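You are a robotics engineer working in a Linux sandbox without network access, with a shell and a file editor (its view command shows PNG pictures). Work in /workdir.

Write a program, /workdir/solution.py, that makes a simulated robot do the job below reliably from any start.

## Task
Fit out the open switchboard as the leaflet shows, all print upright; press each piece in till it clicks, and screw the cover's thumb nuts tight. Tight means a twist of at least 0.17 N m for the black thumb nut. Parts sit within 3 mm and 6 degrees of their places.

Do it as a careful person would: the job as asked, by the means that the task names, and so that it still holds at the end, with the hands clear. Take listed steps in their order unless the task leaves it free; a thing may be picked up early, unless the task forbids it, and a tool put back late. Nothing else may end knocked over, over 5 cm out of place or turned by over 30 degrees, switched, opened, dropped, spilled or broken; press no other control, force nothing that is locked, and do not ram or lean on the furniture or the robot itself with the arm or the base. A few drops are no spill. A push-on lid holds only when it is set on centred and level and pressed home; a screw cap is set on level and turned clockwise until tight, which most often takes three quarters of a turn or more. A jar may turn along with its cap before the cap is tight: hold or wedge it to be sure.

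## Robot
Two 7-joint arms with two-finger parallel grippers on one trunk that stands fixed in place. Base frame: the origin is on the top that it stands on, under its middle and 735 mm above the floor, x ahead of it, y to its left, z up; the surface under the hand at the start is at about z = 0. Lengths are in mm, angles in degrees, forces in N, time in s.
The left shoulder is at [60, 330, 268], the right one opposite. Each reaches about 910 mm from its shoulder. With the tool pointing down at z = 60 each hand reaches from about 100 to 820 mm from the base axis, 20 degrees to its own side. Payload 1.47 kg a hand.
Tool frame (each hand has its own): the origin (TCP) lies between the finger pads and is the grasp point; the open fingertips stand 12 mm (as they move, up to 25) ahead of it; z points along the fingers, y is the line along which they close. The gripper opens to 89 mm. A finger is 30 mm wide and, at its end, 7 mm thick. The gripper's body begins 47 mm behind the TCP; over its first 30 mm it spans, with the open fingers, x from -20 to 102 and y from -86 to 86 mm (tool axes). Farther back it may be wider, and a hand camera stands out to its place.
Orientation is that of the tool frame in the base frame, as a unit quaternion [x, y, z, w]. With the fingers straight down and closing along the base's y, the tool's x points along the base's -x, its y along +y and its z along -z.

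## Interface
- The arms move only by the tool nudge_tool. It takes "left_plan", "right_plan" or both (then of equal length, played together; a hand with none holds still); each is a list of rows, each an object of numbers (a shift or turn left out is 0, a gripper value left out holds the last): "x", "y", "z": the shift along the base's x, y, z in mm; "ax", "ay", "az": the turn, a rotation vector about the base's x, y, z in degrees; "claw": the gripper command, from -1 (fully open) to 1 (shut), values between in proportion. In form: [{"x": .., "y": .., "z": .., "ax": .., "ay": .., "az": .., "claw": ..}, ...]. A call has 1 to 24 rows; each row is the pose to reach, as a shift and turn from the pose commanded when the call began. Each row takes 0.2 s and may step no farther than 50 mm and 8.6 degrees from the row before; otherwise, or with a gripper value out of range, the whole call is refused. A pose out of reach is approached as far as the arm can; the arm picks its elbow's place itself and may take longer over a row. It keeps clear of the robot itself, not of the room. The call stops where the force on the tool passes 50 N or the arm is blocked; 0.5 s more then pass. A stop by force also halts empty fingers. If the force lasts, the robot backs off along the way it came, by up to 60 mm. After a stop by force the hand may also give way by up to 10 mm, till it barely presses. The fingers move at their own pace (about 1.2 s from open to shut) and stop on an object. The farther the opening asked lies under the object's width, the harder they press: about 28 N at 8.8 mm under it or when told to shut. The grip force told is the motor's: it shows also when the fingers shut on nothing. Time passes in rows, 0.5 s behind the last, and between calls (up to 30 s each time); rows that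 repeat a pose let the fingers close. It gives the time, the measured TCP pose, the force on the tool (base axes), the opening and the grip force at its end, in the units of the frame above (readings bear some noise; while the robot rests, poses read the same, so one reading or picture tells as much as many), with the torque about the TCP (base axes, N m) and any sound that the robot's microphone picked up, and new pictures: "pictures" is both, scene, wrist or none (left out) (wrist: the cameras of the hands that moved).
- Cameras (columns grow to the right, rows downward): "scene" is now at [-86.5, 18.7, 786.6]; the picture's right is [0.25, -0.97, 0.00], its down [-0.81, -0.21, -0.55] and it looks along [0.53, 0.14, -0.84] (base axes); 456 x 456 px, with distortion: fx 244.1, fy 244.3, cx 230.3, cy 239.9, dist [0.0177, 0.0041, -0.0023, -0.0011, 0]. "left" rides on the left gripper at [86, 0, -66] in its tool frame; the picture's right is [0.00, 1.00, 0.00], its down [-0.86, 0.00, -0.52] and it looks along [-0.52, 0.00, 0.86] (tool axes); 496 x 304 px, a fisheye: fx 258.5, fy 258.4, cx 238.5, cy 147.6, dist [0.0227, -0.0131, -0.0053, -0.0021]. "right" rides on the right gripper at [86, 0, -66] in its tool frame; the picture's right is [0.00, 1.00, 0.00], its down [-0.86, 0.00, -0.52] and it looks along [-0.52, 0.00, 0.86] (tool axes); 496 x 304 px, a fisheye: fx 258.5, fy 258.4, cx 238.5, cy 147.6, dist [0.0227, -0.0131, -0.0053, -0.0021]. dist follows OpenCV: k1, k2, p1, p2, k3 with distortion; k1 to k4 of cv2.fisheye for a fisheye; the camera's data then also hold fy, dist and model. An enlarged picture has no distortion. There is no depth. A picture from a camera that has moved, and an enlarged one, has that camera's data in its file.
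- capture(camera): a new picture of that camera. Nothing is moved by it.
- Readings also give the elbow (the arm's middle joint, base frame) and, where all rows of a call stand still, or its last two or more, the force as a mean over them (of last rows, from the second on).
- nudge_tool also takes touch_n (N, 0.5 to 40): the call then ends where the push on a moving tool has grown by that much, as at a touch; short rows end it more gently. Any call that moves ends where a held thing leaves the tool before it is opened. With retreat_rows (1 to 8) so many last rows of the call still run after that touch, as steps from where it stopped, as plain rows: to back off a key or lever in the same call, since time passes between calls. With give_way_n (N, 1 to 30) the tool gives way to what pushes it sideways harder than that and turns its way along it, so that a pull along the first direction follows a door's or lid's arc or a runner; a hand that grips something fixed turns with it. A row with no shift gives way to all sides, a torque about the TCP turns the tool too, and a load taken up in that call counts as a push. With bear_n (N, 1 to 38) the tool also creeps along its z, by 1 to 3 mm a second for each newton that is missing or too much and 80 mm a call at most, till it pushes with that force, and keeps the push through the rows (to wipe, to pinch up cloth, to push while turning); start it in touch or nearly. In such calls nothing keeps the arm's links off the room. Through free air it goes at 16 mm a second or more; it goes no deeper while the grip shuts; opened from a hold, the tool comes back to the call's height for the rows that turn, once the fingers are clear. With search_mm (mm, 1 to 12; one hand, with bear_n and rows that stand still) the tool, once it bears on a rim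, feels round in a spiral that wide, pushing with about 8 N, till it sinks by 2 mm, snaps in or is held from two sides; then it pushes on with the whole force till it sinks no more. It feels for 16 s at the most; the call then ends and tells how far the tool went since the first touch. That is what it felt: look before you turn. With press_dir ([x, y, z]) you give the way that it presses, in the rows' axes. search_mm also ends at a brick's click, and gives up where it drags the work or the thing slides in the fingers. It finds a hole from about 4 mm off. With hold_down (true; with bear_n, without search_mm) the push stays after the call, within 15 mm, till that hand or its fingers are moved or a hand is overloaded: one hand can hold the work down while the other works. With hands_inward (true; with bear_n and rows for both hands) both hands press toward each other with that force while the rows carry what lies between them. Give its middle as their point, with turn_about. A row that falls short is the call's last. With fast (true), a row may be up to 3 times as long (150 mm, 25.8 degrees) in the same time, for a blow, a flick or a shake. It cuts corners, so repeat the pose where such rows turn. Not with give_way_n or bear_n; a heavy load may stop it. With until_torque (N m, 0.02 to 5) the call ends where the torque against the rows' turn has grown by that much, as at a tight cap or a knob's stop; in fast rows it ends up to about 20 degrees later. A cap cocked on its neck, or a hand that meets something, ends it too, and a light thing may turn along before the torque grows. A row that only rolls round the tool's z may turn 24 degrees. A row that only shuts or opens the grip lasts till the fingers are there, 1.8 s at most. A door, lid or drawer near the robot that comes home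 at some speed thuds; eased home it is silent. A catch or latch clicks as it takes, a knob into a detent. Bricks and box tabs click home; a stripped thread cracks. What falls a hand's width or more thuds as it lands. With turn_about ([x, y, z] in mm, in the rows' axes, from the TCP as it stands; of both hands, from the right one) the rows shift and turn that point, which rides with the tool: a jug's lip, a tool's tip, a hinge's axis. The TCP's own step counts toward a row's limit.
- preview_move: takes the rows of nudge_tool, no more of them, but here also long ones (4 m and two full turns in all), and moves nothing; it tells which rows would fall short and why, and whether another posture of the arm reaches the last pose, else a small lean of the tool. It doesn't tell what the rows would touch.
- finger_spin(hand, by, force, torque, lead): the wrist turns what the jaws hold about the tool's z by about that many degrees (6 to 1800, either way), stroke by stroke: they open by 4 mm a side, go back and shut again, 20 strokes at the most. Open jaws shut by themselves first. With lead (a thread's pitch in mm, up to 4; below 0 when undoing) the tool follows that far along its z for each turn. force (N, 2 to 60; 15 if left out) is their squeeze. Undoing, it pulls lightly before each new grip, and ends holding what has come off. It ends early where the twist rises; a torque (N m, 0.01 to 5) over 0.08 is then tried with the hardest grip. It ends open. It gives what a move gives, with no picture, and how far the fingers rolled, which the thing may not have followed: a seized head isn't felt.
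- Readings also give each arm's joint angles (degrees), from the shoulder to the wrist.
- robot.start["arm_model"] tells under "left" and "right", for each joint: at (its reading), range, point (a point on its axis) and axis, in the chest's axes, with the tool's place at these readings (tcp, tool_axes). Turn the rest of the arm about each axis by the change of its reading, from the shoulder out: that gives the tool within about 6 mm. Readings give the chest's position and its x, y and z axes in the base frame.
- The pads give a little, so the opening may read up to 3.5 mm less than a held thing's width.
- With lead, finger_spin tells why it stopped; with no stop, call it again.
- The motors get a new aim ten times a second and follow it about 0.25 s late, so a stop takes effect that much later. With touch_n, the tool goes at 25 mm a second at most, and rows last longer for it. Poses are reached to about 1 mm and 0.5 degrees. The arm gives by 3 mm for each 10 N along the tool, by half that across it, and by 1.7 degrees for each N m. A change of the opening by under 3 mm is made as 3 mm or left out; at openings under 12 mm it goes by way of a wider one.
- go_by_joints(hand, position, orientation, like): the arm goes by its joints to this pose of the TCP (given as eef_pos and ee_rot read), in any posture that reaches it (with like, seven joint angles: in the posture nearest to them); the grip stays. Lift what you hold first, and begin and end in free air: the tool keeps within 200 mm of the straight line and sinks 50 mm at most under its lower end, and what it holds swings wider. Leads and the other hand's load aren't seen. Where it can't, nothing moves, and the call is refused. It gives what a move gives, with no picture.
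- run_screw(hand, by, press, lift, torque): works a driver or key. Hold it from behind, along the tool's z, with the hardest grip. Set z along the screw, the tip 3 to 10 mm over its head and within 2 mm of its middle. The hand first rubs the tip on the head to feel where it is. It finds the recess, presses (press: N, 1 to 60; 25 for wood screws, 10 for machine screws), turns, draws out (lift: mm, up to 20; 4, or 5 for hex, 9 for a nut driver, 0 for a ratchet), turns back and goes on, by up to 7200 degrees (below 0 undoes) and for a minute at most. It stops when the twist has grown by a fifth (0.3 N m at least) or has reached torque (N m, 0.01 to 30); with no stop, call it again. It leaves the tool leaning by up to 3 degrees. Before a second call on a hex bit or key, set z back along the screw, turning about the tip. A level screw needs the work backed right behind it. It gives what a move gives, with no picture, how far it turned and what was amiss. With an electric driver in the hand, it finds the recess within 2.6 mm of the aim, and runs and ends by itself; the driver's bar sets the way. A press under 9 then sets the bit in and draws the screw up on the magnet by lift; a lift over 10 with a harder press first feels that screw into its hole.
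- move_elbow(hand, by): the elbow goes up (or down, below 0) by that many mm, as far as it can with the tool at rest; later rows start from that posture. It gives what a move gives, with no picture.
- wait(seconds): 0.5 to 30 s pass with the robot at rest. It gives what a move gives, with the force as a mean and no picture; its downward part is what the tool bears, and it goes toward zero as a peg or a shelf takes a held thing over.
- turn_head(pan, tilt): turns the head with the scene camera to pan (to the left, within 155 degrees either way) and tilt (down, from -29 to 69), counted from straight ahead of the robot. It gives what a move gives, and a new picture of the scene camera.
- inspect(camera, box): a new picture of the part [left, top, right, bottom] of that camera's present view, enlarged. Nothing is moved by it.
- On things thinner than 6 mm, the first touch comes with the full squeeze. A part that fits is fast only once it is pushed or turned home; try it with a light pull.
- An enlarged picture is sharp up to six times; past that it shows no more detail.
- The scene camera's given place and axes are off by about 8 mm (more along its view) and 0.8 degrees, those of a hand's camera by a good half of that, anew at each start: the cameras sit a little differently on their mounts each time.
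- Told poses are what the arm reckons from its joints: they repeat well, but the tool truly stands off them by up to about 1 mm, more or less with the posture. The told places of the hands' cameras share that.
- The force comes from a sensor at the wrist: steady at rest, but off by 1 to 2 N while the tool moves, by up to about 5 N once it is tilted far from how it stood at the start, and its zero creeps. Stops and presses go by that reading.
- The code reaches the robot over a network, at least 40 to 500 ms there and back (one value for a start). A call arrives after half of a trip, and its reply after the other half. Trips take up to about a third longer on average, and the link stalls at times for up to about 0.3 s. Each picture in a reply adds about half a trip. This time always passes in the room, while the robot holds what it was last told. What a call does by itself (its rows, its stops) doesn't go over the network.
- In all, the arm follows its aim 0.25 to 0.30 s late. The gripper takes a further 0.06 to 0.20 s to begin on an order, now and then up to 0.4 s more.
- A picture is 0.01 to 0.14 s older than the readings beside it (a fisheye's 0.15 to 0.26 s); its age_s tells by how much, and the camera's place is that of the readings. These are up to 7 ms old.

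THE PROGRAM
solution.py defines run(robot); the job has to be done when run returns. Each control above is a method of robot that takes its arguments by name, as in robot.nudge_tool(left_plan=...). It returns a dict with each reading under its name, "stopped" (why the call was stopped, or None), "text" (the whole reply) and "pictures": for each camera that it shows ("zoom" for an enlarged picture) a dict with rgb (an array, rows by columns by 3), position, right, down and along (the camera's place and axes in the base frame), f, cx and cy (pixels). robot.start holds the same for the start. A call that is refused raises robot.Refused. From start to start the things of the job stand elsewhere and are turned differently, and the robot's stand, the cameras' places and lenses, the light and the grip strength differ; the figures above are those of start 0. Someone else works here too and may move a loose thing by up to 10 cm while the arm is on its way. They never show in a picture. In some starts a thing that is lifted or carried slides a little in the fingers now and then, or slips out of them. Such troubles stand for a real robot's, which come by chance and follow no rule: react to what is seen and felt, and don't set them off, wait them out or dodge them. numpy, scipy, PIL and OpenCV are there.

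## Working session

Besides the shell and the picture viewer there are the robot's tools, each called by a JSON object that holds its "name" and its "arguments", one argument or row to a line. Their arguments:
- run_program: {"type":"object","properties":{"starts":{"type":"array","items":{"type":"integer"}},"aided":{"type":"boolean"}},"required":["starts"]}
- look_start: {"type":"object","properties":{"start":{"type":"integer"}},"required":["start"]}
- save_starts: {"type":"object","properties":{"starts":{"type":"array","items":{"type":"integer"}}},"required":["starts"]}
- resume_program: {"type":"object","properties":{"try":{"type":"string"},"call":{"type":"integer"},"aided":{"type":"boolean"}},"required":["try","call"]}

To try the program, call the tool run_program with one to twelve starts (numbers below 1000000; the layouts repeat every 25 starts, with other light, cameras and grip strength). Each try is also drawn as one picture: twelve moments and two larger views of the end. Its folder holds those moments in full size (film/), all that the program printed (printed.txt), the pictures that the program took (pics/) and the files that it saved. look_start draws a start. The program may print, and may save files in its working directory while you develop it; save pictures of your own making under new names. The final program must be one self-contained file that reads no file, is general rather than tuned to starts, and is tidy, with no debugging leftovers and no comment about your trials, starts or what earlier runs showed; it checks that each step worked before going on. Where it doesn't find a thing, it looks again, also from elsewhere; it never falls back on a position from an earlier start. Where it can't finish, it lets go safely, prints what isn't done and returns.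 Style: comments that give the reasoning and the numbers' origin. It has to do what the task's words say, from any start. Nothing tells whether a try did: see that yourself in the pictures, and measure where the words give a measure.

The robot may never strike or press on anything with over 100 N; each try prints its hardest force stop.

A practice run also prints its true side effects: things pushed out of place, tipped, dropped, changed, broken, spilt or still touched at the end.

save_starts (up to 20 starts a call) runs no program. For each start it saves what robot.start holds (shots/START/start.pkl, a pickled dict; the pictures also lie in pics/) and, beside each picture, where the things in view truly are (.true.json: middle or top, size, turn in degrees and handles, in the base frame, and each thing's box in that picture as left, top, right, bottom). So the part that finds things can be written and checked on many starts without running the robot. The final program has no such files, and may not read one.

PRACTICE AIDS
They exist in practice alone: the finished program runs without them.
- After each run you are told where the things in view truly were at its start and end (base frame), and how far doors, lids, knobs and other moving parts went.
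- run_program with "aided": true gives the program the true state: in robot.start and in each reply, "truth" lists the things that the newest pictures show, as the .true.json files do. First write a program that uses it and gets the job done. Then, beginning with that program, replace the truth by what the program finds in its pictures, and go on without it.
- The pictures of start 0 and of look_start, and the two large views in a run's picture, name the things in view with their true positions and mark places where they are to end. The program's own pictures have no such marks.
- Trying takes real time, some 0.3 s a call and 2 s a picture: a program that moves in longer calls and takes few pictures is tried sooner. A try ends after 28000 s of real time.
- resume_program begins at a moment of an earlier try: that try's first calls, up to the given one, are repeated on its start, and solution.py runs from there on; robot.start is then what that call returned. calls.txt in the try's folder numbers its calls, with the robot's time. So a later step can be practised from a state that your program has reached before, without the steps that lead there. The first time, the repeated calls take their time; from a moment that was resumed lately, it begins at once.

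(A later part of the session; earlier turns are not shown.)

```bash
cd /workdir && cat src/1_frames.py src/2_shapes.py
```

```text
"""Fits out the switchboard as its leaflet shows.

Both hand cameras are calibrated on the switchboard itself, then every piece is found by
fitting its measured shape to the pictures.  The left hand fits all pieces from above.  A piece
that lies on its side is picked by the right hand and handed over; one that is out of reach or
hemmed in is first moved to a free spot.  Lengths are in mm, angles in degrees, forces in N.
"""
import collections
import functools
import itertools

import cv2
import numpy as np
from numpy.linalg import inv, norm
from scipy.optimize import least_squares
from scipy.spatial.distance import cdist
from scipy.spatial.transform import Rotation

# ---------------------------------------------------------------------------------------------
# Frames: a pose is a 4 x 4 matrix.
# ---------------------------------------------------------------------------------------------
AXES = X, Y, Z = np.eye(3)


def frame(at=(0, 0, 0), turn=(0, 0, 0)):
    """The pose with this origin and this rotation vector."""
    pose = np.eye(4)
    pose[:3, :3] = Rotation.from_rotvec(turn, degrees=True).as_matrix()
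    pose[:3, 3] = at
    return pose


def from_axes(at, x, y, z):
    return np.vstack([np.column_stack([x, y, z, at]), [0, 0, 0, 1]]).astype(float)


def put(pose, points):
    """Points of the pose's own frame, in the outer frame."""
    return np.asarray(points) @ pose[:3, :3].T + pose[:3, 3]


def turned(pose, about, turn):
    """The pose turned about a point; point and rotation vector are in the outer frame."""
    return frame(about, turn) @ frame(-np.asarray(about)) @ pose


def turn_between(a, b):
    """The rotation vector, in the outer frame, that takes pose a to pose b."""
    return Rotation.from_matrix(b[:3, :3] @ a[:3, :3].T).as_rotvec(degrees=True)


def unit(v):
    return v / (norm(v, axis=-1, keepdims=True) + 1e-9)
# ---------------------------------------------------------------------------------------------
# Shapes.  All sizes are measured from enlarged pictures, to about 0.2 mm.
# ---------------------------------------------------------------------------------------------
COLOURS = WOOD, WHITE, DARK, ORANGE, RED, YELLOW, GREEN, BLUE, KHAKI, RUST, METAL = range(11)


class Solid:
    """A shape made of blocks (colour, x0, x1, y0, y1, z0, z1), with an eighth entry for the
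    axis of a round one.  A later block paints over an earlier one, which makes labels."""

    def __init__(self, blocks, step=3.0):
        spans = np.array([block[1:7] for block in blocks], float).reshape(-1, 3, 2)
        self.mid, self.half = spans.mean(2), np.ptp(spans, axis=2) / 2
        self.paint = np.array([block[0] for block in blocks])
        self.radial = np.array([1 - AXES[b[7]] if len(b) > 7 else 0 * X for b in blocks])
        self.low, self.high = spans.min((0, 2)), spans.max((0, 2))
        self.centre, self.radius = (self.low + self.high) / 2, norm(self.high - self.low) / 2
        self.blocks, self.step = blocks, step

    def block_at(self, points):
        """The index of the last block that holds each point, or -1."""
        q = (points[:, None] - self.mid) / self.half
        inside = (abs(q) < 1).all(2) & (norm(q * self.radial, axis=2) < 1)
        return np.where(inside, np.arange(len(self.mid)), -1).max(1)

    def _grid(self, block, fixed):
        """Points on a block with the given axes held at +-1, and the normals of those faces."""
        counts = np.ceil(2 * self.half[block] / self.step).astype(int)
        ticks = [[fixed[a]] if a in fixed else (np.arange(n) + .5) / n * 2 - 1
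                 for a, n in enumerate(counts)]
        q = np.array(list(itertools.product(*ticks)), float)
        radial = self.radial[block]
        outward = unit(q * radial)
        q = q * (1 - radial) + outward * abs(q * radial).max(1, keepdims=True)
        normals = [outward if radial[a] else np.tile(AXES[a] * side, (len(q), 1))
                   for a, side in fixed.items()]
        return self.mid[block] + q * self.half[block], normals

    def faces(self):
        """Points on the outer faces: position, normal, colour and the area each stands for."""
        found = []
        for block, axis, side in itertools.product(range(len(self.mid)), range(3), (-1, 1)):
            p, (n,) = self._grid(block, {axis: side})
            area = 4 * self.half[block].prod() / self.half[block, axis] / len(p)
            bare = (self.block_at(p + .02 * n) < 0) & (self.block_at(p - .02 * n) == block)
            found.append(np.c_[p, n, np.tile([self.paint[block], area], (len(p), 1))][bare])
        found = np.vstack(found)
        return found[:, :3], found[:, 3:6], found[:, 6].astype(int), found[:, 7]

    def edges(self):
        """Points on creases and colour borders: position and the two faces' normals."""
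        found = []
        for block, a in itertools.product(range(len(self.mid)), range(3)):
            b = (a + 1) % 3
            if self.half[block, (a + 2) % 3] < .7 or self.radial[block, [a, b]].all():
                continue
            for sa, sb in itertools.product((-1, 1), repeat=2):
                p, (n, m) = self._grid(block, {a: sa, b: sb})
                around = np.array([self.block_at(p + .02 * (i * n + j * m))
                                   for i, j in ((-1, -1), (-1, 1), (1, -1), (1, 1))])
                around = np.sort(np.where(around < 0, -1, self.paint[around]), 0)
                filled = (around >= 0).sum(0)
                shows = (filled % 2 == 1) | (filled == 2) & (around[2] != around[3])
                # Only a ridge is seen from where one of its own faces is; the ray test
                # decides for the others.
                found.append(np.c_[p, n, m, filled == 1][shows])
        found = np.vstack(found)
        return found[:, :3], found[:, 3:6], found[:, 6:9], found[:, 9] > 0

    def skin(self):
        return np.vstack([self.faces[0], self.edges[0]])

    def hides(self, points, eye):
        """Whether the solid lies between each point and the eye (both in its own frame)."""
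        ray = (eye - points).astype(np.float32)
        start = (points + .4 * unit(ray)).astype(np.float32)
        half = self.half * (1 - .3 * self.radial)  # the square inside a round block
        enter, leave = 0., 1 - 30 / norm(ray, axis=1)[:, None]  # not the camera's own housing
        for a in range(3):
            pace = 1 / (ray[:, a, None] + 1e-6)
            middle = (self.mid[:, a].astype(np.float32) - start[:, a, None]) * pace
            spread = half[:, a].astype(np.float32) * abs(pace)
            enter, leave = np.maximum(enter, middle - spread), np.minimum(leave, middle + spread)
        return (enter < leave).any(1)

    def distance(self, points):
        """How far each point (in its own frame) is from the blocks; below 0 inside."""
        out = abs(points[:, None] - self.mid) - self.half
        return (norm(np.maximum(out, 0), axis=2) + np.minimum(out.max(2), 0)).min(1)


def lowest(solid, pose):
    return put(pose, solid.skin)[:, 2].min()


def standing(solid, up):
    """The solid's pose on the top, over the origin, with this direction of its own pointing up."""
    turn = unit(np.cross(up, Z)) * np.degrees(np.arccos(up[2])) if up[2] > -1 else X * 180
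    pose = frame(turn=turn) @ frame(-solid.centre)
    return frame(-Z * lowest(solid, pose)) @ pose


def rod(colour, x, y, radius, z0, z1):
    return colour, x - radius, x + radius, y - radius, y + radius, z0, z1, 2


def module_body(half):
    """A rail module up to its shoulders.  The frames of all pieces have x along the rail, y
    towards the box's back wall and z up from their underside."""
    poles = (0,) if half < 10 else (-9, 9)
    return ([(WHITE, -half, half, -40, 40, 6, 44)]
            + [(WHITE, -half, half, 18 * s, 40 * s, 0, 6) for s in (-1, 1)]
            + [rod(METAL, x, y, 4, 43.7, 44) for x in poles for y in (-31, 31)])


def switch(half, colour):
    return Solid(module_body(half) + [
        (WHITE, -half, half, -22.4, 22.4, 44, 66),
        (colour, .7 - half, half - .7, 16.6, 21.7, 65.7, 66),
        (colour, 2.4 - half, half - 2.4, -16.7, -7.3, 66, 74.5)])


def surge_base():
    walls = [(WHITE, x0, x1, -20, 20, 22, 42) for x0, x1 in ((-17.8, -16), (-1.5, 1.5), (16, 17.8))]
    ends = [(WHITE, -17.8, 17.8, y0 * s, y1 * s, 22, top)
            for s in (-1, 1) for y0, y1, top in ((20, 40, 44), (20, 22.5, 56))]
    return Solid([(WHITE, -17.8, 17.8, -40, 40, 6, 22)] + walls + ends + module_body(17.8)[1:]
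                 + [(ORANGE, -11.8, 11.8, 39.7 * s, 40 * s, 26.1, 36) for s in (-1, 1)])


def terminal_bar(colour):
    return Solid([(colour, -32, 32, -5.5, 5.5, 0, 16.2), (METAL, -29.8, 29.8, -3.2, 3.2, 16.2, 21.1)])


STUDS = (-146.3, 45.6), (146.3, 45.6)
BOX_TOP, RAIL_TOP = 52.1, 11.5
SHAPES = {
    "blue bar": terminal_bar(BLUE),
    "green bar": terminal_bar(GREEN),
    "entry plate": Solid([(DARK, -40, 40, -2, 2, 0, 34.3)]
                         + [(DARK, x - 8, x + 8, -5, 5, 9.2, 25.2, 1) for x in (-21, 0, 21)], step=2),
    "main switch": switch(17.8, RED),
    "leakage switch": switch(17.8, DARK),
    "surge base": surge_base(),
    "cartridge": Solid([(ORANGE, -6.9, 6.9, -19.4, 19.4, 0, 49.8),
                        (GREEN, -4, 4, -5, 5, 49.5, 49.8)]),
    "green breaker": switch(8.8, GREEN),
    "blue breaker": switch(8.8, BLUE),
    "yellow breaker": switch(8.8, YELLOW),
    "cover": Solid([(WHITE, -162, 162, 23.5 * s, 93 * s, 0, 3) for s in (-1, 1)]
                   + [(WHITE, 128.5 * s, 162 * s, -23.5, 23.5, 0, 3) for s in (-1, 1)]
                   + [(WHITE, 45 * s, 95 * s, 56 * s, 64 * s, 3, 22) for s in (-1, 1)]
                   + [rod(METAL, x, y, 3.75, 2.7, 3) for x, y in STUDS]
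                   + [rod(YELLOW, 110, -72, 7, 2.7, 3)], step=5),
    "nut": Solid([rod(DARK, 0, 0, 12.5, 5, 17), rod(METAL, 0, 0, 3.2, 16.7, 17),
                  rod(YELLOW, 0, 0, 7.5, 0, 5), rod(METAL, 0, 0, 3.2, 0, .3)], step=2),
    "blank": Solid([(WHITE, -8.5, 8.5, -22.4, 22.4, 0, 23), (WHITE, -8.5, 8.5, -26.3, 26.3, 8, 10)],
                   step=2),
}
BOX = Solid(
    [(WHITE, -162, 162, -93, 93, 0, 4), (WHITE, -162, 162, -93, -89, 4, BOX_TOP),
     (WHITE, -41, 41, 89, 93, 4, 17.5), (KHAKI, -127, 127, -17.5, 17.5, 4, RAIL_TOP)]
    + [block for s, colour in ((-1, BLUE), (1, GREEN)) for block in (
        (WHITE, 158 * s, 162 * s, -89, 89, 4, BOX_TOP),              # end wall
        (WHITE, 41 * s, 162 * s, 89, 93, 4, BOX_TOP),                # back wall beside the slot
        (WHITE, 35 * s, 46 * s, 93.6, 96.8, 17.5, BOX_TOP),          # the slot's guides
        (WHITE, 35 * s, 46 * s, 85.4, 88.5, 17.5, BOX_TOP),
        (WHITE, 127 * s, 133 * s, -20, 20, 4, 26.5),                 # the rail's end stop
        (WHITE, 49.6 * s, 120.5 * s, 55.7, 73.1, 4, 25.2),           # the bar's holder and its rim
        (colour, 49.6 * s, 120.5 * s, 55.7, 58, 25.2, 31.3),
        (colour, 49.6 * s, 120.5 * s, 70.8, 73.1, 25.2, 31.3),
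        (colour, 49.6 * s, 52 * s, 58, 70.8, 25.2, 31.3),
        (colour, 118.1 * s, 120.5 * s, 58, 70.8, 25.2, 31.3),
        rod(WHITE, 146.3 * s, 45.6, 6.5, 4, BOX_TOP),                # post and stud
        rod(METAL, 146.3 * s, 45.6, 3, BOX_TOP, 65.5),
        (METAL, 162 * s, 184 * s, -11, 11, 0, 3))],                  # the tab it is screwed down by
    step=5)


def has_lever(kind):
    return kind.endswith(("switch", "breaker"))


def fingertip(opening):
    """How far the fingertips stand ahead of the TCP: they swing on an arc as they close."""
    return 25 - .0029 * (opening - 22) ** 2


@functools.lru_cache(None)
def gripper(opening, sweep=0):
    """The hand in its tool frame, drawn out backwards by the way it comes along z."""
    inner, tip = opening / 2, fingertip(opening)
    blocks = [(-22, 28, -54, 54, -150, -47), (-53, 0, -18, 18, -118, -79),  # body, its rear box
              (28, 109, -14, 14, -98, -63), (-45, 45, -45, 45, -250, -150)]  # camera, wrist
    for s in (-1, 1):
        blocks += [(-15, 15, s * inner, s * (inner + 7), tip - 39, tip),             # pad
                   (-8, 8, s * (inner + 7), s * (inner + 13), tip - 43, tip - 7),    # its backing
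                   (-12, 12, s * inner, s * (inner + 18), tip - 50, tip - 36),       # knuckle
                   (-12, 12, s * max(inner - 10, 0), s * (inner + 35), -70, tip - 47),  # links
                   (-12, 12, 0, s * max(55, inner + 45), -90, tip - 58)]
    return Solid([(DARK, *b[:4], b[4] - sweep, b[5]) for b in blocks], step=6)
```

```bash
cd /workdir && cat src/3_vision.py
```

```text
# ---------------------------------------------------------------------------------------------
# Pictures: colours, edges, and fitting a shape to them.
# ---------------------------------------------------------------------------------------------
# Each colour from glare through full light to deep shade, as measured on the pieces: (log
# brightness, log red/green, log blue/green) against the picture's white.
SHADES = {
    WOOD: [(-.21, .1, -.11), (-.33, .15, -.19), (-.53, .2, -.26), (-.98, .22, -.3), (-1.4, .23, -.3)],
    WHITE: [(.11, -.01, .01), (.01, 0, 0), (-.23, .02, -.03), (-.4, .06, -.08), (-.63, .09, -.11)],
    DARK: [(-.45, .01, -.01), (-.8, .03, -.03), (-1.26, .07, -.07), (-1.9, .06, -.05)],
    ORANGE: [(-.11, .26, -.09), (-.26, .39, -.2), (-.37, .47, -.31), (-.83, .55, -.51), (-1.2, .68, -.87)],
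    RED: [(-.13, .27, -.01), (-.35, .43, -.05), (-.51, .65, -.1), (-.94, .74, -.22), (-1.2, .82, -.25)],
    YELLOW: [(-.06, .08, -.16), (-.15, .14, -.28), (-.25, .18, -.4), (-.36, .2, -.53), (-.75, .26, -.82)],
    GREEN: [(-.18, -.12, -.09), (-.46, -.26, -.23), (-.61, -.4, -.32), (-.73, -.48, -.38), (-1.3, -.42, -.43)],
    BLUE: [(-.24, -.04, .07), (-.4, -.15, .19), (-.5, -.25, .27), (-.83, -.35, .33), (-1.4, -.22, .2)],
    KHAKI: [(.01, .01, -.07), (-.14, .03, -.11), (-.28, .04, -.16), (-.57, .07, -.25)],
    RUST: [(-.75, .16, -.05), (-1, .22, -.08), (-1.3, .28, -.13)],  # the scrap tray
}
LOOK_LOW, LOOK_STEP, LOOK_COUNT = np.array([[-2.2, -.8, -1.2], [.08, .015, .015], [32, 128, 128]], np.float32)


@functools.cache
def colour_table():
    """How well each colour suits (0 to 255) a grid of looks."""
    looks = np.indices(LOOK_COUNT.astype(int), np.float32).reshape(3, -1).T * LOOK_STEP + LOOK_LOW
    table = np.zeros((len(looks), len(COLOURS)), np.float32)
    for colour, knots in SHADES.items():
        shades = np.vstack([np.linspace(a, b, 4) for a, b in zip(knots, knots[1:])]).astype(np.float32)
        for shade in shades:
            # The hue scatters more in the shade, where grain tells, and in strong colours.
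            scatter = .018 + .025 * max(-shade[0], 0) + .06 * norm(shade[1:])
            off = (((looks - shade) / np.float32([.15, scatter, scatter])) ** 2).sum(1)
            table[:, colour] = np.maximum(table[:, colour], (1 + off / 8) ** -5.5 / scatter)  # Student's t
    table /= table.max(1, keepdims=True)  # so a look that two colours share counts for both
    table[:, METAL] = .5  # it mirrors whatever is near, so it speaks neither for nor against
    return (table * 255).astype(np.uint8).reshape(*LOOK_COUNT.astype(int), -1)


class Camera:
    """A hand camera: how it truly sits against its told place, and its colour cast."""

    def __init__(self):
        self.error, self.calibrated, self.white = np.eye(4), False, None

    def balance(self, views):
        """The white pieces are the bluest things on the wooden top."""
        pixels = np.vstack([view.rgb[::4, ::4].reshape(-1, 3) for view in views]).astype(float)
        low, high = np.percentile(pixels[:, 2], (90, 98))
        self.white = pixels[(pixels[:, 2] >= low) & (pixels[:, 2] <= high)].mean(0)


class View:
    """An enlarged picture (these have no distortion) and the hands that may stand in it."""

    def __init__(self, picture, camera, hands):
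        self.rgb, self.camera, self.hands = picture["rgb"], camera, hands
        u, _, vt = np.linalg.svd(np.column_stack([picture[k] for k in ("right", "down", "along")]))
        self.told = from_axes(picture["position"], *(u @ vt).T)
        self.f, self.centre = picture["f"], np.array([picture["cx"], picture["cy"]])
        self.size = np.array(self.rgb.shape[1::-1])

    @property
    def pose(self):
        return self.told @ self.camera.error

    def project(self, points):
        """Pixels of base-frame points, and the millimetres that a pixel spans there."""
        q = put(inv(self.pose), points)
        scale = np.maximum(q[:, 2], 1) / self.f
        return q[:, :2] / scale[:, None] + self.centre, scale

    def rays(self, pixels):
        return unit(np.c_[(pixels - self.centre) / self.f, np.ones(len(pixels))]) @ self.pose[:3, :3].T

    def takes_in(self, centre, radius):
        """Whether any of this ball is in the picture."""
        pixels, scale = self.project([centre])
        return (abs(pixels - self.size / 2) < self.size / 2 + radius / scale).all()

    def colours(self):
        smooth = cv2.GaussianBlur(self.rgb.astype(np.float32), (0, 0), 1)
        looks = np.log((smooth / np.float32(self.camera.white) + .03) / 1.03) \
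            @ np.float32([[1 / 3, 1, 0], [1 / 3, -1, -1], [1 / 3, 0, 1]])
        cells = np.clip(np.rint((looks - LOOK_LOW) / LOOK_STEP), 0, LOOK_COUNT - 1).astype(int)
        return colour_table()[cells[..., 0], cells[..., 1], cells[..., 2]]

    def slopes(self):
        """Gradients across and down; the root evens out their size in light and shade."""
        smooth = cv2.GaussianBlur(np.sqrt(self.rgb.astype(np.float32) * 255), (0, 0), 1)
        return [cv2.Sobel(smooth, -1, *d, scale=1 / 8) for d in ((1, 0), (0, 1))]

    def lines(self):
        """How clear an edge there is (0 to 255) along each of six level directions."""
        middle = self.pose[:3, 3] + 300 * self.pose[:3, 2]
        ways = [[np.cos(a), np.sin(a), 0] for a in np.arange(6) * np.pi / 6]
        (gx, gy), lines = self.slopes, []
        for tx, ty in np.float32(unit(self.project(middle + ways)[0] - self.centre)):
            strength = norm(gy * tx - gx * ty, axis=2) - 2 * norm(gx * tx + gy * ty, axis=2)
            lines.append(cv2.dilate(np.uint8(np.clip(strength - 1, 0, 2.5) * 102), np.ones((3, 3))))
        return lines

    def open_sky(self):
        """255 where no hand stands in the picture."""
        rows, columns = np.indices(self.size[::-1] // 8) * 8 + 4
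        rays = self.rays(np.c_[columns.ravel(), rows.ravel()])
        free = self.sees(self.pose[:3, 3] + rays * 200, []).reshape(rows.shape)
        free = cv2.erode(free.astype(np.uint8) * 255, np.ones((3, 3)))
        return cv2.resize(free, tuple(self.size), interpolation=cv2.INTER_NEAREST)

    def sees(self, points, things):
        """Which base-frame points are in the picture and behind no hand and none of things."""
        pixels, _ = self.project(points)
        seen = ((pixels > 3) & (pixels < self.size - 4)).all(1)
        eye = self.pose[:3, 3]
        for solid, pose in things + self.hands:
            rays, to = unit(points - eye), put(pose, solid.centre) - eye
            near = seen & (to @ to - (rays @ to) ** 2 < solid.radius ** 2)
            if near.any():
                back = inv(pose)
                seen[near] = ~solid.hides(put(back, points[near]), put(back, eye))
        return seen


def edge_clues(view, solid, pose, others, reach):
    """For each edge point in sight: how the picture's edge moves with a shift and a turn of the
    solid about its centre, and where within reach (mm) the picture has edges, and how clear."""
    local, n, m, ridge = solid.edges
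    eye = view.pose[:3, 3]
    sight = unit(put(inv(pose), eye) - local)
    points, along = put(pose, local), np.cross(n, m)
    # An edge seen nearly end on has no direction in the picture.
    use = (~ridge | (np.maximum((sight * n).sum(1), (sight * m).sum(1)) > 0)) \
        & (abs((sight * along).sum(1)) < .97)
    use[use] = view.sees(points[use], [(solid, pose)] + others)
    if use.sum() < 8:
        return None
    points, along = points[use], along[use] @ pose[:3, :3].T
    across = unit(np.cross(along, points - eye))
    pixels, scale = view.project(points)
    step = view.project(points + across)[0] - pixels
    tangent = unit(view.project(points + along)[0] - pixels)
    offsets = np.linspace(-reach, reach, int(np.clip(2.5 * reach / scale.mean(), 9, 41)))
    where = (pixels[:, None] + offsets[:, None] * step[:, None]).astype(np.float32)
    gx, gy = (cv2.remap(g, where, None, cv2.INTER_CUBIC) for g in view.slopes)
    tx, ty = tangent.T[:, :, None, None].astype(np.float32)
    strength = norm(gy * tx - gx * ty, axis=2) - norm(gx * tx + gy * ty, axis=2)
    a, b, c = strength[:, :-2], strength[:, 1:-1], strength[:, 2:]
    found = offsets[1:-1] + (offsets[1] - offsets[0]) * (a - c) / np.minimum(a - 2 * b + c, -1e-6) / 2
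    clarity = np.where((b > a) & (b >= c), np.clip((b - 1) / 8, 0, 1), 0)  # grain stays under 1
    best = np.argsort(-clarity, 1)[:, :5]
    lever = np.radians(np.cross(points - put(pose, solid.centre), across))
    return (np.c_[across, lever], np.take_along_axis(np.clip(found, -reach, reach), best, 1),
            np.take_along_axis(clarity, best, 1), scale)


def fit(views, solid, pose, others=(), loose=(5, 5, 5, 5, 5, 5), axes=np.eye(4), reaches=(5, 2.5, 1.5)):
    """The pose near the given one at which the solid's edges lie on the pictures' edges, and
    the share of its edges that then do.  loose is how far it is expected to be off, as a shift
    along and a turn about the given axes."""
    centre = put(pose, solid.centre)
    views = [view for view in views if view.takes_in(centre, solid.radius)]
    # The arm's told pose is off by some 0.1 degrees with its posture, so each of several views
    # may see the solid shifted by that much.  These shifts follow the pose's six unknowns.
    drifts = [.002 * norm(view.pose[:3, 3] - centre) if len(views) > 1 else .01 for view in views]
    prior = np.diag(np.r_[loose, np.repeat(drifts, 3)] ** -2.)
    basis = np.kron(np.eye(2), axes[:3, :3])
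    prior[:6, :6] = basis @ prior[:6, :6] @ basis.T
    total, share = np.zeros(len(prior)), 0.
    for reach in reaches:
        clues = []
        for k, view in enumerate(views):
            own = slice(6 + 3 * k, 9 + 3 * k)
            clue = edge_clues(view, solid, frame(total[own]) @ pose, list(others), reach)
            if clue:
                moves = np.zeros((len(clue[0]), len(total)))
                moves[:, :6], moves[:, own] = clue[0], clue[0][:, :3]
                clues.append((moves, *clue[1:]))
        if not clues:
            return pose, 0.
        moves, found, clarity, scale = map(np.concatenate, zip(*clues))
        change = np.zeros(len(total))
        # Every edge in reach pulls, weighted by how near it is, and that nearness is asked for
        # more and more strictly; so a wrong first match doesn't stick.
        for spread in np.geomspace(reach / 2, reach / 5, 8):
            spread = np.maximum(spread, .7 * scale)[:, None]
            match = clarity * np.exp(-((found - (moves @ change)[:, None]) / spread) ** 2 / 2)
            weight = match / (match.sum(1, keepdims=True) + .1) / spread ** 2
            weight *= .2  # neighbouring points share their errors: five count as one
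            change = np.linalg.solve(moves.T @ (moves * weight.sum(1)[:, None]) + prior,
                                     moves.T @ (weight * found).sum(1) - prior @ total)
        total += change
        pose = frame(change[:3]) @ turned(pose, put(pose, solid.centre), change[3:6])
        miss = (found - (moves @ change)[:, None]) / np.maximum(.5, .8 * scale)[:, None]
        share = (np.minimum(3 * clarity, 1) * np.exp(-miss ** 2 / 2)).max(1).mean()
    return pose, share


def colour_votes(views, solid, pose, others=()):
    """For each colour: the area in sight (mm2, summed over the views) that should have it, and
    how much of that does."""
    local, normals, paint, area = solid.faces
    points = put(pose, local)
    due, met = np.zeros((2, len(COLOURS)))
    for view in views:
        facing = (unit(put(inv(pose), view.pose[:3, 3]) - local) * normals).sum(1)
        use = facing > .1
        use[use] = view.sees(points[use], [(solid, pose)] + list(others))
        column, row = np.rint(view.project(points[use])[0]).astype(int).T
        shown = area[use] * facing[use]
        due += np.bincount(paint[use], shown, len(COLOURS))
        met += np.bincount(paint[use], shown * view.colours[row, column, paint[use]] / 255, len(COLOURS))
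    return due, met


class Slices:
    """Level cuts through the room: how far all the views agree that a spot has a colour.  A top
    face shows sharply in the cut at its own height and is blurred in all others."""
    CELL = 2.0

    def __init__(self, views, middle, radius):
        self.views, self.cuts = views, {}
        self.corner = np.array(middle[:2]) - radius
        self.count = int(2 * radius / self.CELL)

    def cells(self, points):
        """Rows and columns of base-frame points; those outside go to the border."""
        cells = np.rint((points[..., :2] - self.corner) / self.CELL).astype(int)
        return tuple(np.moveaxis(np.clip(cells, 0, self.count - 1), -1, 0)[::-1])

    def lay(self, view, image, height):
        """An image of this view laid on the level plane, and where the view shows that plane."""
        plane = np.array([[self.CELL, 0, self.corner[0]], [0, self.CELL, self.corner[1]],
                          [0, 0, height], [0, 0, 1]])
        lens = np.array([[view.f, 0, view.centre[0]], [0, view.f, view.centre[1]], [0, 0, 1]])
        laid, seen = cv2.split(cv2.warpPerspective(
            cv2.merge([image, view.open_sky]), lens @ inv(view.pose)[:3] @ plane,
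            (self.count, self.count), flags=cv2.INTER_LINEAR | cv2.WARP_INVERSE_MAP))
        return laid * (seen == 255), seen == 255

    def cut(self, height, colour):
        key = 3 * round(height / 3), colour
        if key not in self.cuts:
            chance, seen = map(np.array, zip(*(self.lay(view, view.colours[..., colour], key[0])
                                               for view in self.views)))
            mean = chance.sum(0, np.float32) / np.maximum(seen.sum(0, np.uint8), 1)
            least = np.where(seen, chance, 255).min(0)
            self.cuts[key] = np.where(seen.any(0), (mean + least) / 510, np.float32(.49))
        return self.cuts[key]

    def line_cuts(self, height):
        key = 3 * round(height / 3), "lines"
        if key not in self.cuts:
            self.cuts[key] = np.zeros((6, self.count, self.count), np.float32)
            for k, cut in enumerate(self.cuts[key]):
                clear, seen = map(np.array, zip(*(self.lay(view, view.lines[k], key[0]) for view in self.views)))
                cut += clear.sum(0, np.float32) / np.maximum(seen.sum(0, np.uint8), 1) / 255
        return self.cuts[key]

    def bare(self):
        """Where some view sees the wooden top."""
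        wood = np.max([self.lay(view, view.colours[..., WOOD], 0)[0] for view in self.views], 0)
        _, labels, stats, _ = cv2.connectedComponentsWithStats(np.uint8(wood > 200), connectivity=4)
        return (wood > 200) & (stats[labels, cv2.CC_STAT_AREA] > 400)  # not specks, such as rust

    def grown(self, cells, radius):
        """The cells within this distance of the given ones."""
        return cv2.distanceTransform(np.uint8(~cells), cv2.DIST_L2, 5) <= radius / self.CELL

    def tops(self, things):
        """The height of the known things over each cell."""
        tops = np.zeros((self.count, self.count), np.float32)
        for solid, pose in things:
            points = put(pose, solid.skin)
            np.maximum.at(tops, self.cells(points), points[:, 2])
        return cv2.morphologyEx(tops, cv2.MORPH_CLOSE, np.ones((3, 3)))

    def large(self, tops):
        """Whatever is unknown and covers a disc of 90 mm is no small piece: the floor, a leaflet,
        the scrap tray.  The tray's wall, which is much like the entry plate, goes with it."""
        large = self.grown(~self.grown(self.bare | self.grown(tops > 0, 30), 45), 45)
        return large | self.grown(large & (self.cut(0, RUST) > .9), 22)

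    def search(self, solid, up, height, within):
        """Scores and poses of the solid, resting this way up at this height, where its top faces
        have their colours and edges, and a rim around them has other colours."""
        pattern = [(spot + Z * height, *more) for spot, *more in top_pattern(solid, tuple(up))]
        rest = frame(Z * height) @ standing(solid, up)
        anchor, _, colour, _ = pattern[0]
        yaws = np.radians(np.arange(0, 360, min(6, 250 / solid.radius)))
        cells = np.flatnonzero((self.cut(anchor[2], colour) > (.5 if colour == WHITE else .1)) & within)
        cell, yaw = (a.ravel().astype(np.int32) for a in np.meshgrid(cells, np.arange(len(yaws))))
        score = np.zeros(len(cell), np.float32)
        for k, (spot, sign, colour, way) in enumerate(pattern):
            shift = complex(*(spot - anchor)[:2]) * np.exp(1j * yaws) / self.CELL
            shift = np.rint(shift.imag) * self.count + np.rint(shift.real)
            if colour is None:
                cut = self.line_cuts(spot[2])
                shift += np.rint((way + yaws) * 6 / np.pi) % 6 * self.count ** 2
            else:
                cut = self.cut(spot[2], colour)
            score += sign * cut.take(cell + shift.astype(np.int32)[yaw], mode="clip")
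            if k % 18 == 17:  # drop the hopeless early; a perfect match scores 2 for each 3 spots
                keep = score > .2 * (k - 8)
                cell, yaw, score = cell[keep], yaw[keep], score[keep]
        score *= 1.5 / len(pattern)
        facing = np.exp(1j * yaws[yaw])
        origin = complex(*self.corner) + self.CELL * (cell % self.count + 1j * (cell // self.count)) \
            - facing * complex(*anchor[:2])
        middle = origin + facing * complex(*put(rest, solid.centre)[:2])
        poses, hits = [], np.zeros(len(score))
        while score.max(initial=0) > 0:
            k = score.argmax()
            poses.append((score[k], frame([origin[k].real, origin[k].imag, 0], Z * np.degrees(yaws[yaw[k]])) @ rest))
            near = abs(middle - middle[k]) < max(solid.radius / 2, 15)
            hits += near
            score[near & (abs(facing - facing[k]) < .7) | (hits > 1)] = 0  # two turns for one place
        return poses


@functools.cache
def top_pattern(solid, way_up, count=48):
    """What shows of a resting solid from above, as (spot, sign, colour, direction), by turns: a
    spot just under a top face, one just outside of it, and one on an edge."""
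    local, normals, paint, area = solid.faces
    back = inv(rest := standing(solid, way_up))
    eye = put(back, [0, 0, 1e5])
    up = (normals @ way_up > .7) & ~solid.hides(local, eye) & (paint != METAL)
    spots, paint, area = put(rest, local[up]), paint[up], area[up]
    rim = np.vstack([spots + (2.5 + solid.step / 2) * way for way in (X, Y, -X, -Y)])
    outside = (solid.distance(put(back, rim - Z)) > 2) & ~solid.hides(put(back, rim), eye)
    rim, rim_paint = rim[outside], np.tile(paint, 4)[outside]
    # A thin top is easily missed, while a spot a little deeper is covered from all sides.
    blocks = solid.block_at(local[up] - .02 * normals[up])
    spots[:, 2] -= np.minimum(solid.half[blocks] @ np.abs(way_up), 3)
    local, n, m, _ = solid.edges
    along = np.cross(n, m) @ rest[:3, :3].T
    level = (abs(along[:, 2]) < .2) & (np.maximum(n @ way_up, m @ way_up) > .7) & ~solid.hides(local, eye)
    edges, ways = put(rest, local[level]), np.arctan2(along[level, 1], along[level, 0])
    # A small patch of colour says more than its area.
    shares = np.bincount(paint, area, len(COLOURS)) ** .4
    dice = np.random.default_rng(0)
    inner, outer = (dice.choice(len(p), count, p=p / p.sum()) for p in (
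        shares[c] / np.bincount(c)[c] for c in (paint, rim_paint)))
    # The first spot anchors the search: it is the one nearest to the middle.
    inner = np.roll(inner, -int(norm((spots[inner] - put(rest, solid.centre))[:, :2], axis=1).argmin()))
    return [entry for i, o, e in zip(inner, outer, dice.choice(len(edges), count)) for entry in (
        (spots[i], 1, paint[i], None), (rim[o], -1, rim_paint[o], None), (edges[e], 1, None, ways[e]))]
```

```bash
cd /workdir && cat src/4_finding.py
```

```text
# ---------------------------------------------------------------------------------------------
# Finding the switchboard, and the cameras' errors with it.
# ---------------------------------------------------------------------------------------------
BENCH_MIDDLE, BENCH_RADIUS = (480, 300), 540  # all of the bench that the arms can reach


def box_by_rail(view):
    """The box's two possible poses if this view shows its khaki rail (254 x 35) whole."""
    khaki = cv2.morphologyEx(view.colours[..., KHAKI], cv2.MORPH_OPEN, np.ones((5, 5))) > 128
    for outline in cv2.findContours(khaki.astype(np.uint8), cv2.RETR_EXTERNAL, cv2.CHAIN_APPROX_NONE)[0]:
        eye, rays = view.pose[:3, 3], view.rays(outline[:, 0])
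        spots = eye + rays * (RAIL_TOP - eye[2]) / rays[:, 2:]
        middle, sides, yaw = cv2.minAreaRect(spots[:, :2].astype(np.float32))
        if abs(max(sides) - 254) < 20 and abs(min(sides) - 35) < 8:
            return [frame([*middle, 0], Z * (yaw + 90 * (sides[0] < sides[1]) + turn)) for turn in (0, 180)]
    return []


def calibrate(views):
    """Gives the box's pose, or None, and corrects the places of the cameras that saw it.  The
    box stands flat and its size is known, so views from all round leave one way for a camera to
    sit.  The first round uses only views that show the whole rail, the later ones all."""
    box, spots = None, BOX.edges[0][::25]
    for reaches in ((7, 5, 4, 3, 2, 1.5), (5, 3, 2, 1.5), (2.5, 1.5)):
        sightings = []
        for view in views:
            starts = [box] if view.camera.calibrated and box is not None else box_by_rail(view)
            fits = [fit([view], BOX, start, loose=(8, 8, 8, .7, .7, 2), reaches=reaches) for start in starts]
            pose, share = max(fits, key=lambda f: f[1], default=(np.eye(4), 0))
            inside = view.sees(put(pose, spots), [])
            if share > .5 and inside.mean() > .4:
                sightings.append((view, pose, spots[inside], view.project(put(pose, spots[inside]))[0]))
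        if len(sightings) < 2:
            return None
        cameras = list({view.camera for view, *_ in sightings})

        def misses(x):
            for camera, error in zip(cameras, x[3:].reshape(-1, 6)):
                camera.error, camera.calibrated = frame(error[:3], error[3:]), True
            pose = frame([*x[:2], 0], Z * x[2])
            return np.concatenate(
                [(view.project(put(pose, local))[0] - pixels).ravel() for view, _, local, pixels in sightings]
                + [x[3:] / np.tile([5, 5, 5, .5, .5, .5], len(cameras))])  # the errors' stated size

        box = sightings[0][1]
        guess = np.r_[box[:2, 3], turn_between(np.eye(4), box)[2], np.zeros(6 * len(cameras))]
        best = least_squares(misses, guess, loss="soft_l1").x
        spread = np.median(abs(misses(best)))
        box = frame([*best[:2], 0], Z * best[2])
    return box if spread < 1.5 else None  # pixels


# ---------------------------------------------------------------------------------------------
# Finding the loose pieces.
# ---------------------------------------------------------------------------------------------
ON_TOP = 5, 5, .01, .01, .01, 5  # how loose the pose of a thing is that stands flat


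class Piece:
    def __init__(self, kind, pose, lead=0.):
        self.kind, self.solid, self.pose = kind, SHAPES[kind], pose
        self.lead = lead  # by how much this kind and way round fit better than any other
        self.examined = False  # whether it has been looked at from its ends for that

    def become(self, other):
        vars(self).update(vars(other))

    @property
    def centre(self):
        return put(self.pose, self.solid.centre)

    @property
    def body(self):
        return self.solid, self.pose


def usual_ups(kind):
    """The piece's own axes that point up when it has been laid out or set down."""
    if kind in ("cover", "nut"):
        return [Z]
    return [Z, Y if kind.endswith(("bar", "plate")) else X] + [-X] * has_lever(kind)


def all_ups(kind):
    """After a fall it may lie on any face, or lean round any of its axes.  The nut is round, and
    the cover is too large to tip far."""
    axes, step = ([Y], 15) if kind == "nut" else (AXES, 5 if kind == "cover" else 15)
    ups = {tuple(put(frame(turn=axis * angle), np.roll(axis, 1)).round(6))
           for axis in axes for angle in range(0, 360, step)}
    return [up for up in sorted(ups) if kind != "cover" or up[2] > .93]


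def lookalikes(kind):
    """The other kinds with the same body, which only a lever's colour tells apart."""
    return [other for other in SHAPES if has_lever(kind) and other != kind and other.split()[-1] == kind.split()[-1]]


def twins(kind, pose):
    """The kinds and poses that fill nearly the same room as this one, and differ from it."""
    yield kind, pose
    if has_lever(kind) or kind == "cover":
        half_turn = frame(turn=Z * 180)
    elif kind.endswith(("bar", "cartridge", "blank")):  # these look much the same either way up
        middle = Z * 8.1 if kind.endswith("bar") else SHAPES[kind].centre  # of the coloured body
        half_turn = turned(np.eye(4), middle, Y * 180)
    else:
        return
    yield kind, pose @ half_turn
    for other in lookalikes(kind):
        yield other, pose
        yield other, pose @ half_turn


def settle(views, solid, pose, others):
    """A fit that keeps the piece's tilt, unless a free one is clearly better: it may lean.  One
    view alone doesn't tell that."""
    flat = fit(views, solid, pose, others, ON_TOP, reaches=(4, 2.5, 1.5))
    if len(views) == 1 or not .3 < flat[1] < .7:
        return flat
    free = fit(views, solid, flat[0], others, (4, 4, 3, 6, 6, 4), reaches=(5, 4, 2.5, 1.5))
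    return free if free[1] > flat[1] + .08 else flat


def identify(views, kind, pose, others):
    """The piece among the twins whose colours and edges fit best, and its share of edges."""
    options = []
    for other, twin in twins(kind, pose):
        twin, edges = fit(views, SHAPES[other], twin, others, ON_TOP, reaches=(2.5, 1.5))
        marks = 0  # levers, labels and windows count by their pixels: from afar they are blurred
        for view in views:
            due, met = colour_votes([view], SHAPES[other], twin, others)
            marks += np.delete(met - due / 2, [SHAPES[other].paint[0], METAL]).sum() / view.project(twin[:3, 3:].T)[1][0] ** 2
        # Ten pixels weigh as much as 1 % of the edges; with no lever in sight, the kind stays.
        options.append((edges + marks / 1000 + .01 * (other == kind), other, twin, edges))
    options.sort(key=lambda option: -option[0])
    merit, kind, pose, edges = options[0]
    return Piece(kind, pose, merit - options[1][0] if options[1:] else 1), edges


def colour_share(views, solid, pose, others):
    """How much of what should be in sight has its colour; little in sight counts against it."""
    due, met = (votes[:METAL].sum() for votes in colour_votes(views, solid, pose, others))
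    return met / (due + 50)


def gap(a, pose_a, b, pose_b):
    """The least that two solids can be apart, by the balls around them."""
    return norm(put(pose_a, a.centre) - put(pose_b, b.centre)) - a.radius - b.radius


def overlap(a, pose_a, b, pose_b):
    """Whether two solids reach into one another by more than a fit may be off."""
    if gap(a, pose_a, b, pose_b) > 0:
        return False
    for first, second, between in ((a, b, inv(pose_a) @ pose_b), (b, a, inv(pose_b) @ pose_a)):
        under_skin = second.faces[0][::5] - 1.5 * second.faces[1][::5]
        if (first.distance(put(between, under_skin)) < 0).mean() > .1:
            return True
    return False


def blocked(solid, pose, things):
    return any(overlap(solid, pose, *thing) for thing in things)


def confirm(views, kind, pose, others):
    """The piece at this pose, and how well that is borne out: its share of edges, in the main."""
    piece, edges = identify(views, kind, pose, others)
    # The edge of some other thing can pass for a piece in one view, but hardly in two.
    sightings = sum(view.sees(put(pose, piece.solid.skin[::11]), others).mean() > .4 for view in views)
    return piece, (edges - .2 * (sightings < 2)) * (colour_share(views, *piece.body, others) > .55)


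def find(slices, wanted, known, grades):
    """Looks for the wanted kinds (one entry a piece), resting as usual among the known (solid,
    pose) things, and gives the pieces that it finds.  The clearest are taken first, grade by
    grade, as they explain away false matches and tell what they hide of the others."""
    views, wanted, found, tops = slices.views, list(wanted), [], slices.tops(known)
    levels = (0, (tops < 3.5) & ~slices.large(tops)), (4, (tops > 2) & (tops < 12))  # the top, the box's floor
    rough = [(score, kind, pose) for kind in dict.fromkeys(wanted) for up in usual_ups(kind)
             for level in levels[:1 if SHAPES[kind].paint[0] == WHITE else 2]
             for score, pose in slices.search(SHAPES[kind], up, *level)]
    for grade in grades:
        doubtful = []
        for _, kind, pose in sorted(rough, key=lambda hit: -hit[0]):
            solid = SHAPES[kind]
            near = [thing for thing in known + [piece.body for piece in found] if gap(solid, pose, *thing) < 60]
            if kind not in wanted or blocked(solid, pose, near) or colour_share(views, solid, pose, near) < .5:
                continue
            pose, edges = settle(views, solid, pose, near)
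            if edges < .3:
                continue
            piece, edges = confirm(views, kind, pose, near)
            if edges > grade and piece.kind in wanted:
                wanted.remove(piece.kind)
                found.append(piece)
            else:
                doubtful.append((edges, piece.kind, piece.pose))
        rough = doubtful
    return found


def find_fallen(slices, kind, known):
    """A slow search for a piece that may lean, or lie on other things: gives the best matches,
    one for a place, as (how well it is borne out, piece)."""
    views, solid, tops, rough = slices.views, SHAPES[kind], slices.tops(known), []
    open_ground = ~slices.large(tops) | (kind == "cover")
    for height in range(0, 80, 8):
        borne = slices.grown(tops > height - 5, solid.radius) & open_ground
        for up in all_ups(kind):
            free = tops < height + put(standing(solid, up), solid.centre)[2] + 2
            rough += slices.search(solid, up, height, borne & free)
    fits, tries = [], collections.Counter()
    for _, pose in sorted(rough, key=lambda hit: -hit[0]):
        place = tuple(put(pose, solid.centre)[:2] // 25)
        if tries.total() < 120 and tries[place] < 12 and not blocked(solid, pose, known) \
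                and colour_share(views, solid, pose, known) > .5:
            tries[place] += 1
            pose, edges = fit(views, solid, pose, known, (6, 6, 6, 10, 10, 10), reaches=(7, 5, 4, 2.5, 1.5))
            if lowest(solid, pose) > -3 and not blocked(solid, pose, known):
                fits.append((edges, pose))
    fits.sort(key=lambda option: -option[0])
    matches = []
    for piece, edges in sorted((confirm(views, kind, pose, known) for _, pose in fits[:15]), key=lambda match: -match[1]):
        if piece.kind == kind and all(norm(piece.centre - other.centre) > 60 for _, other in matches):
            matches.append((edges, piece))
    return matches
```

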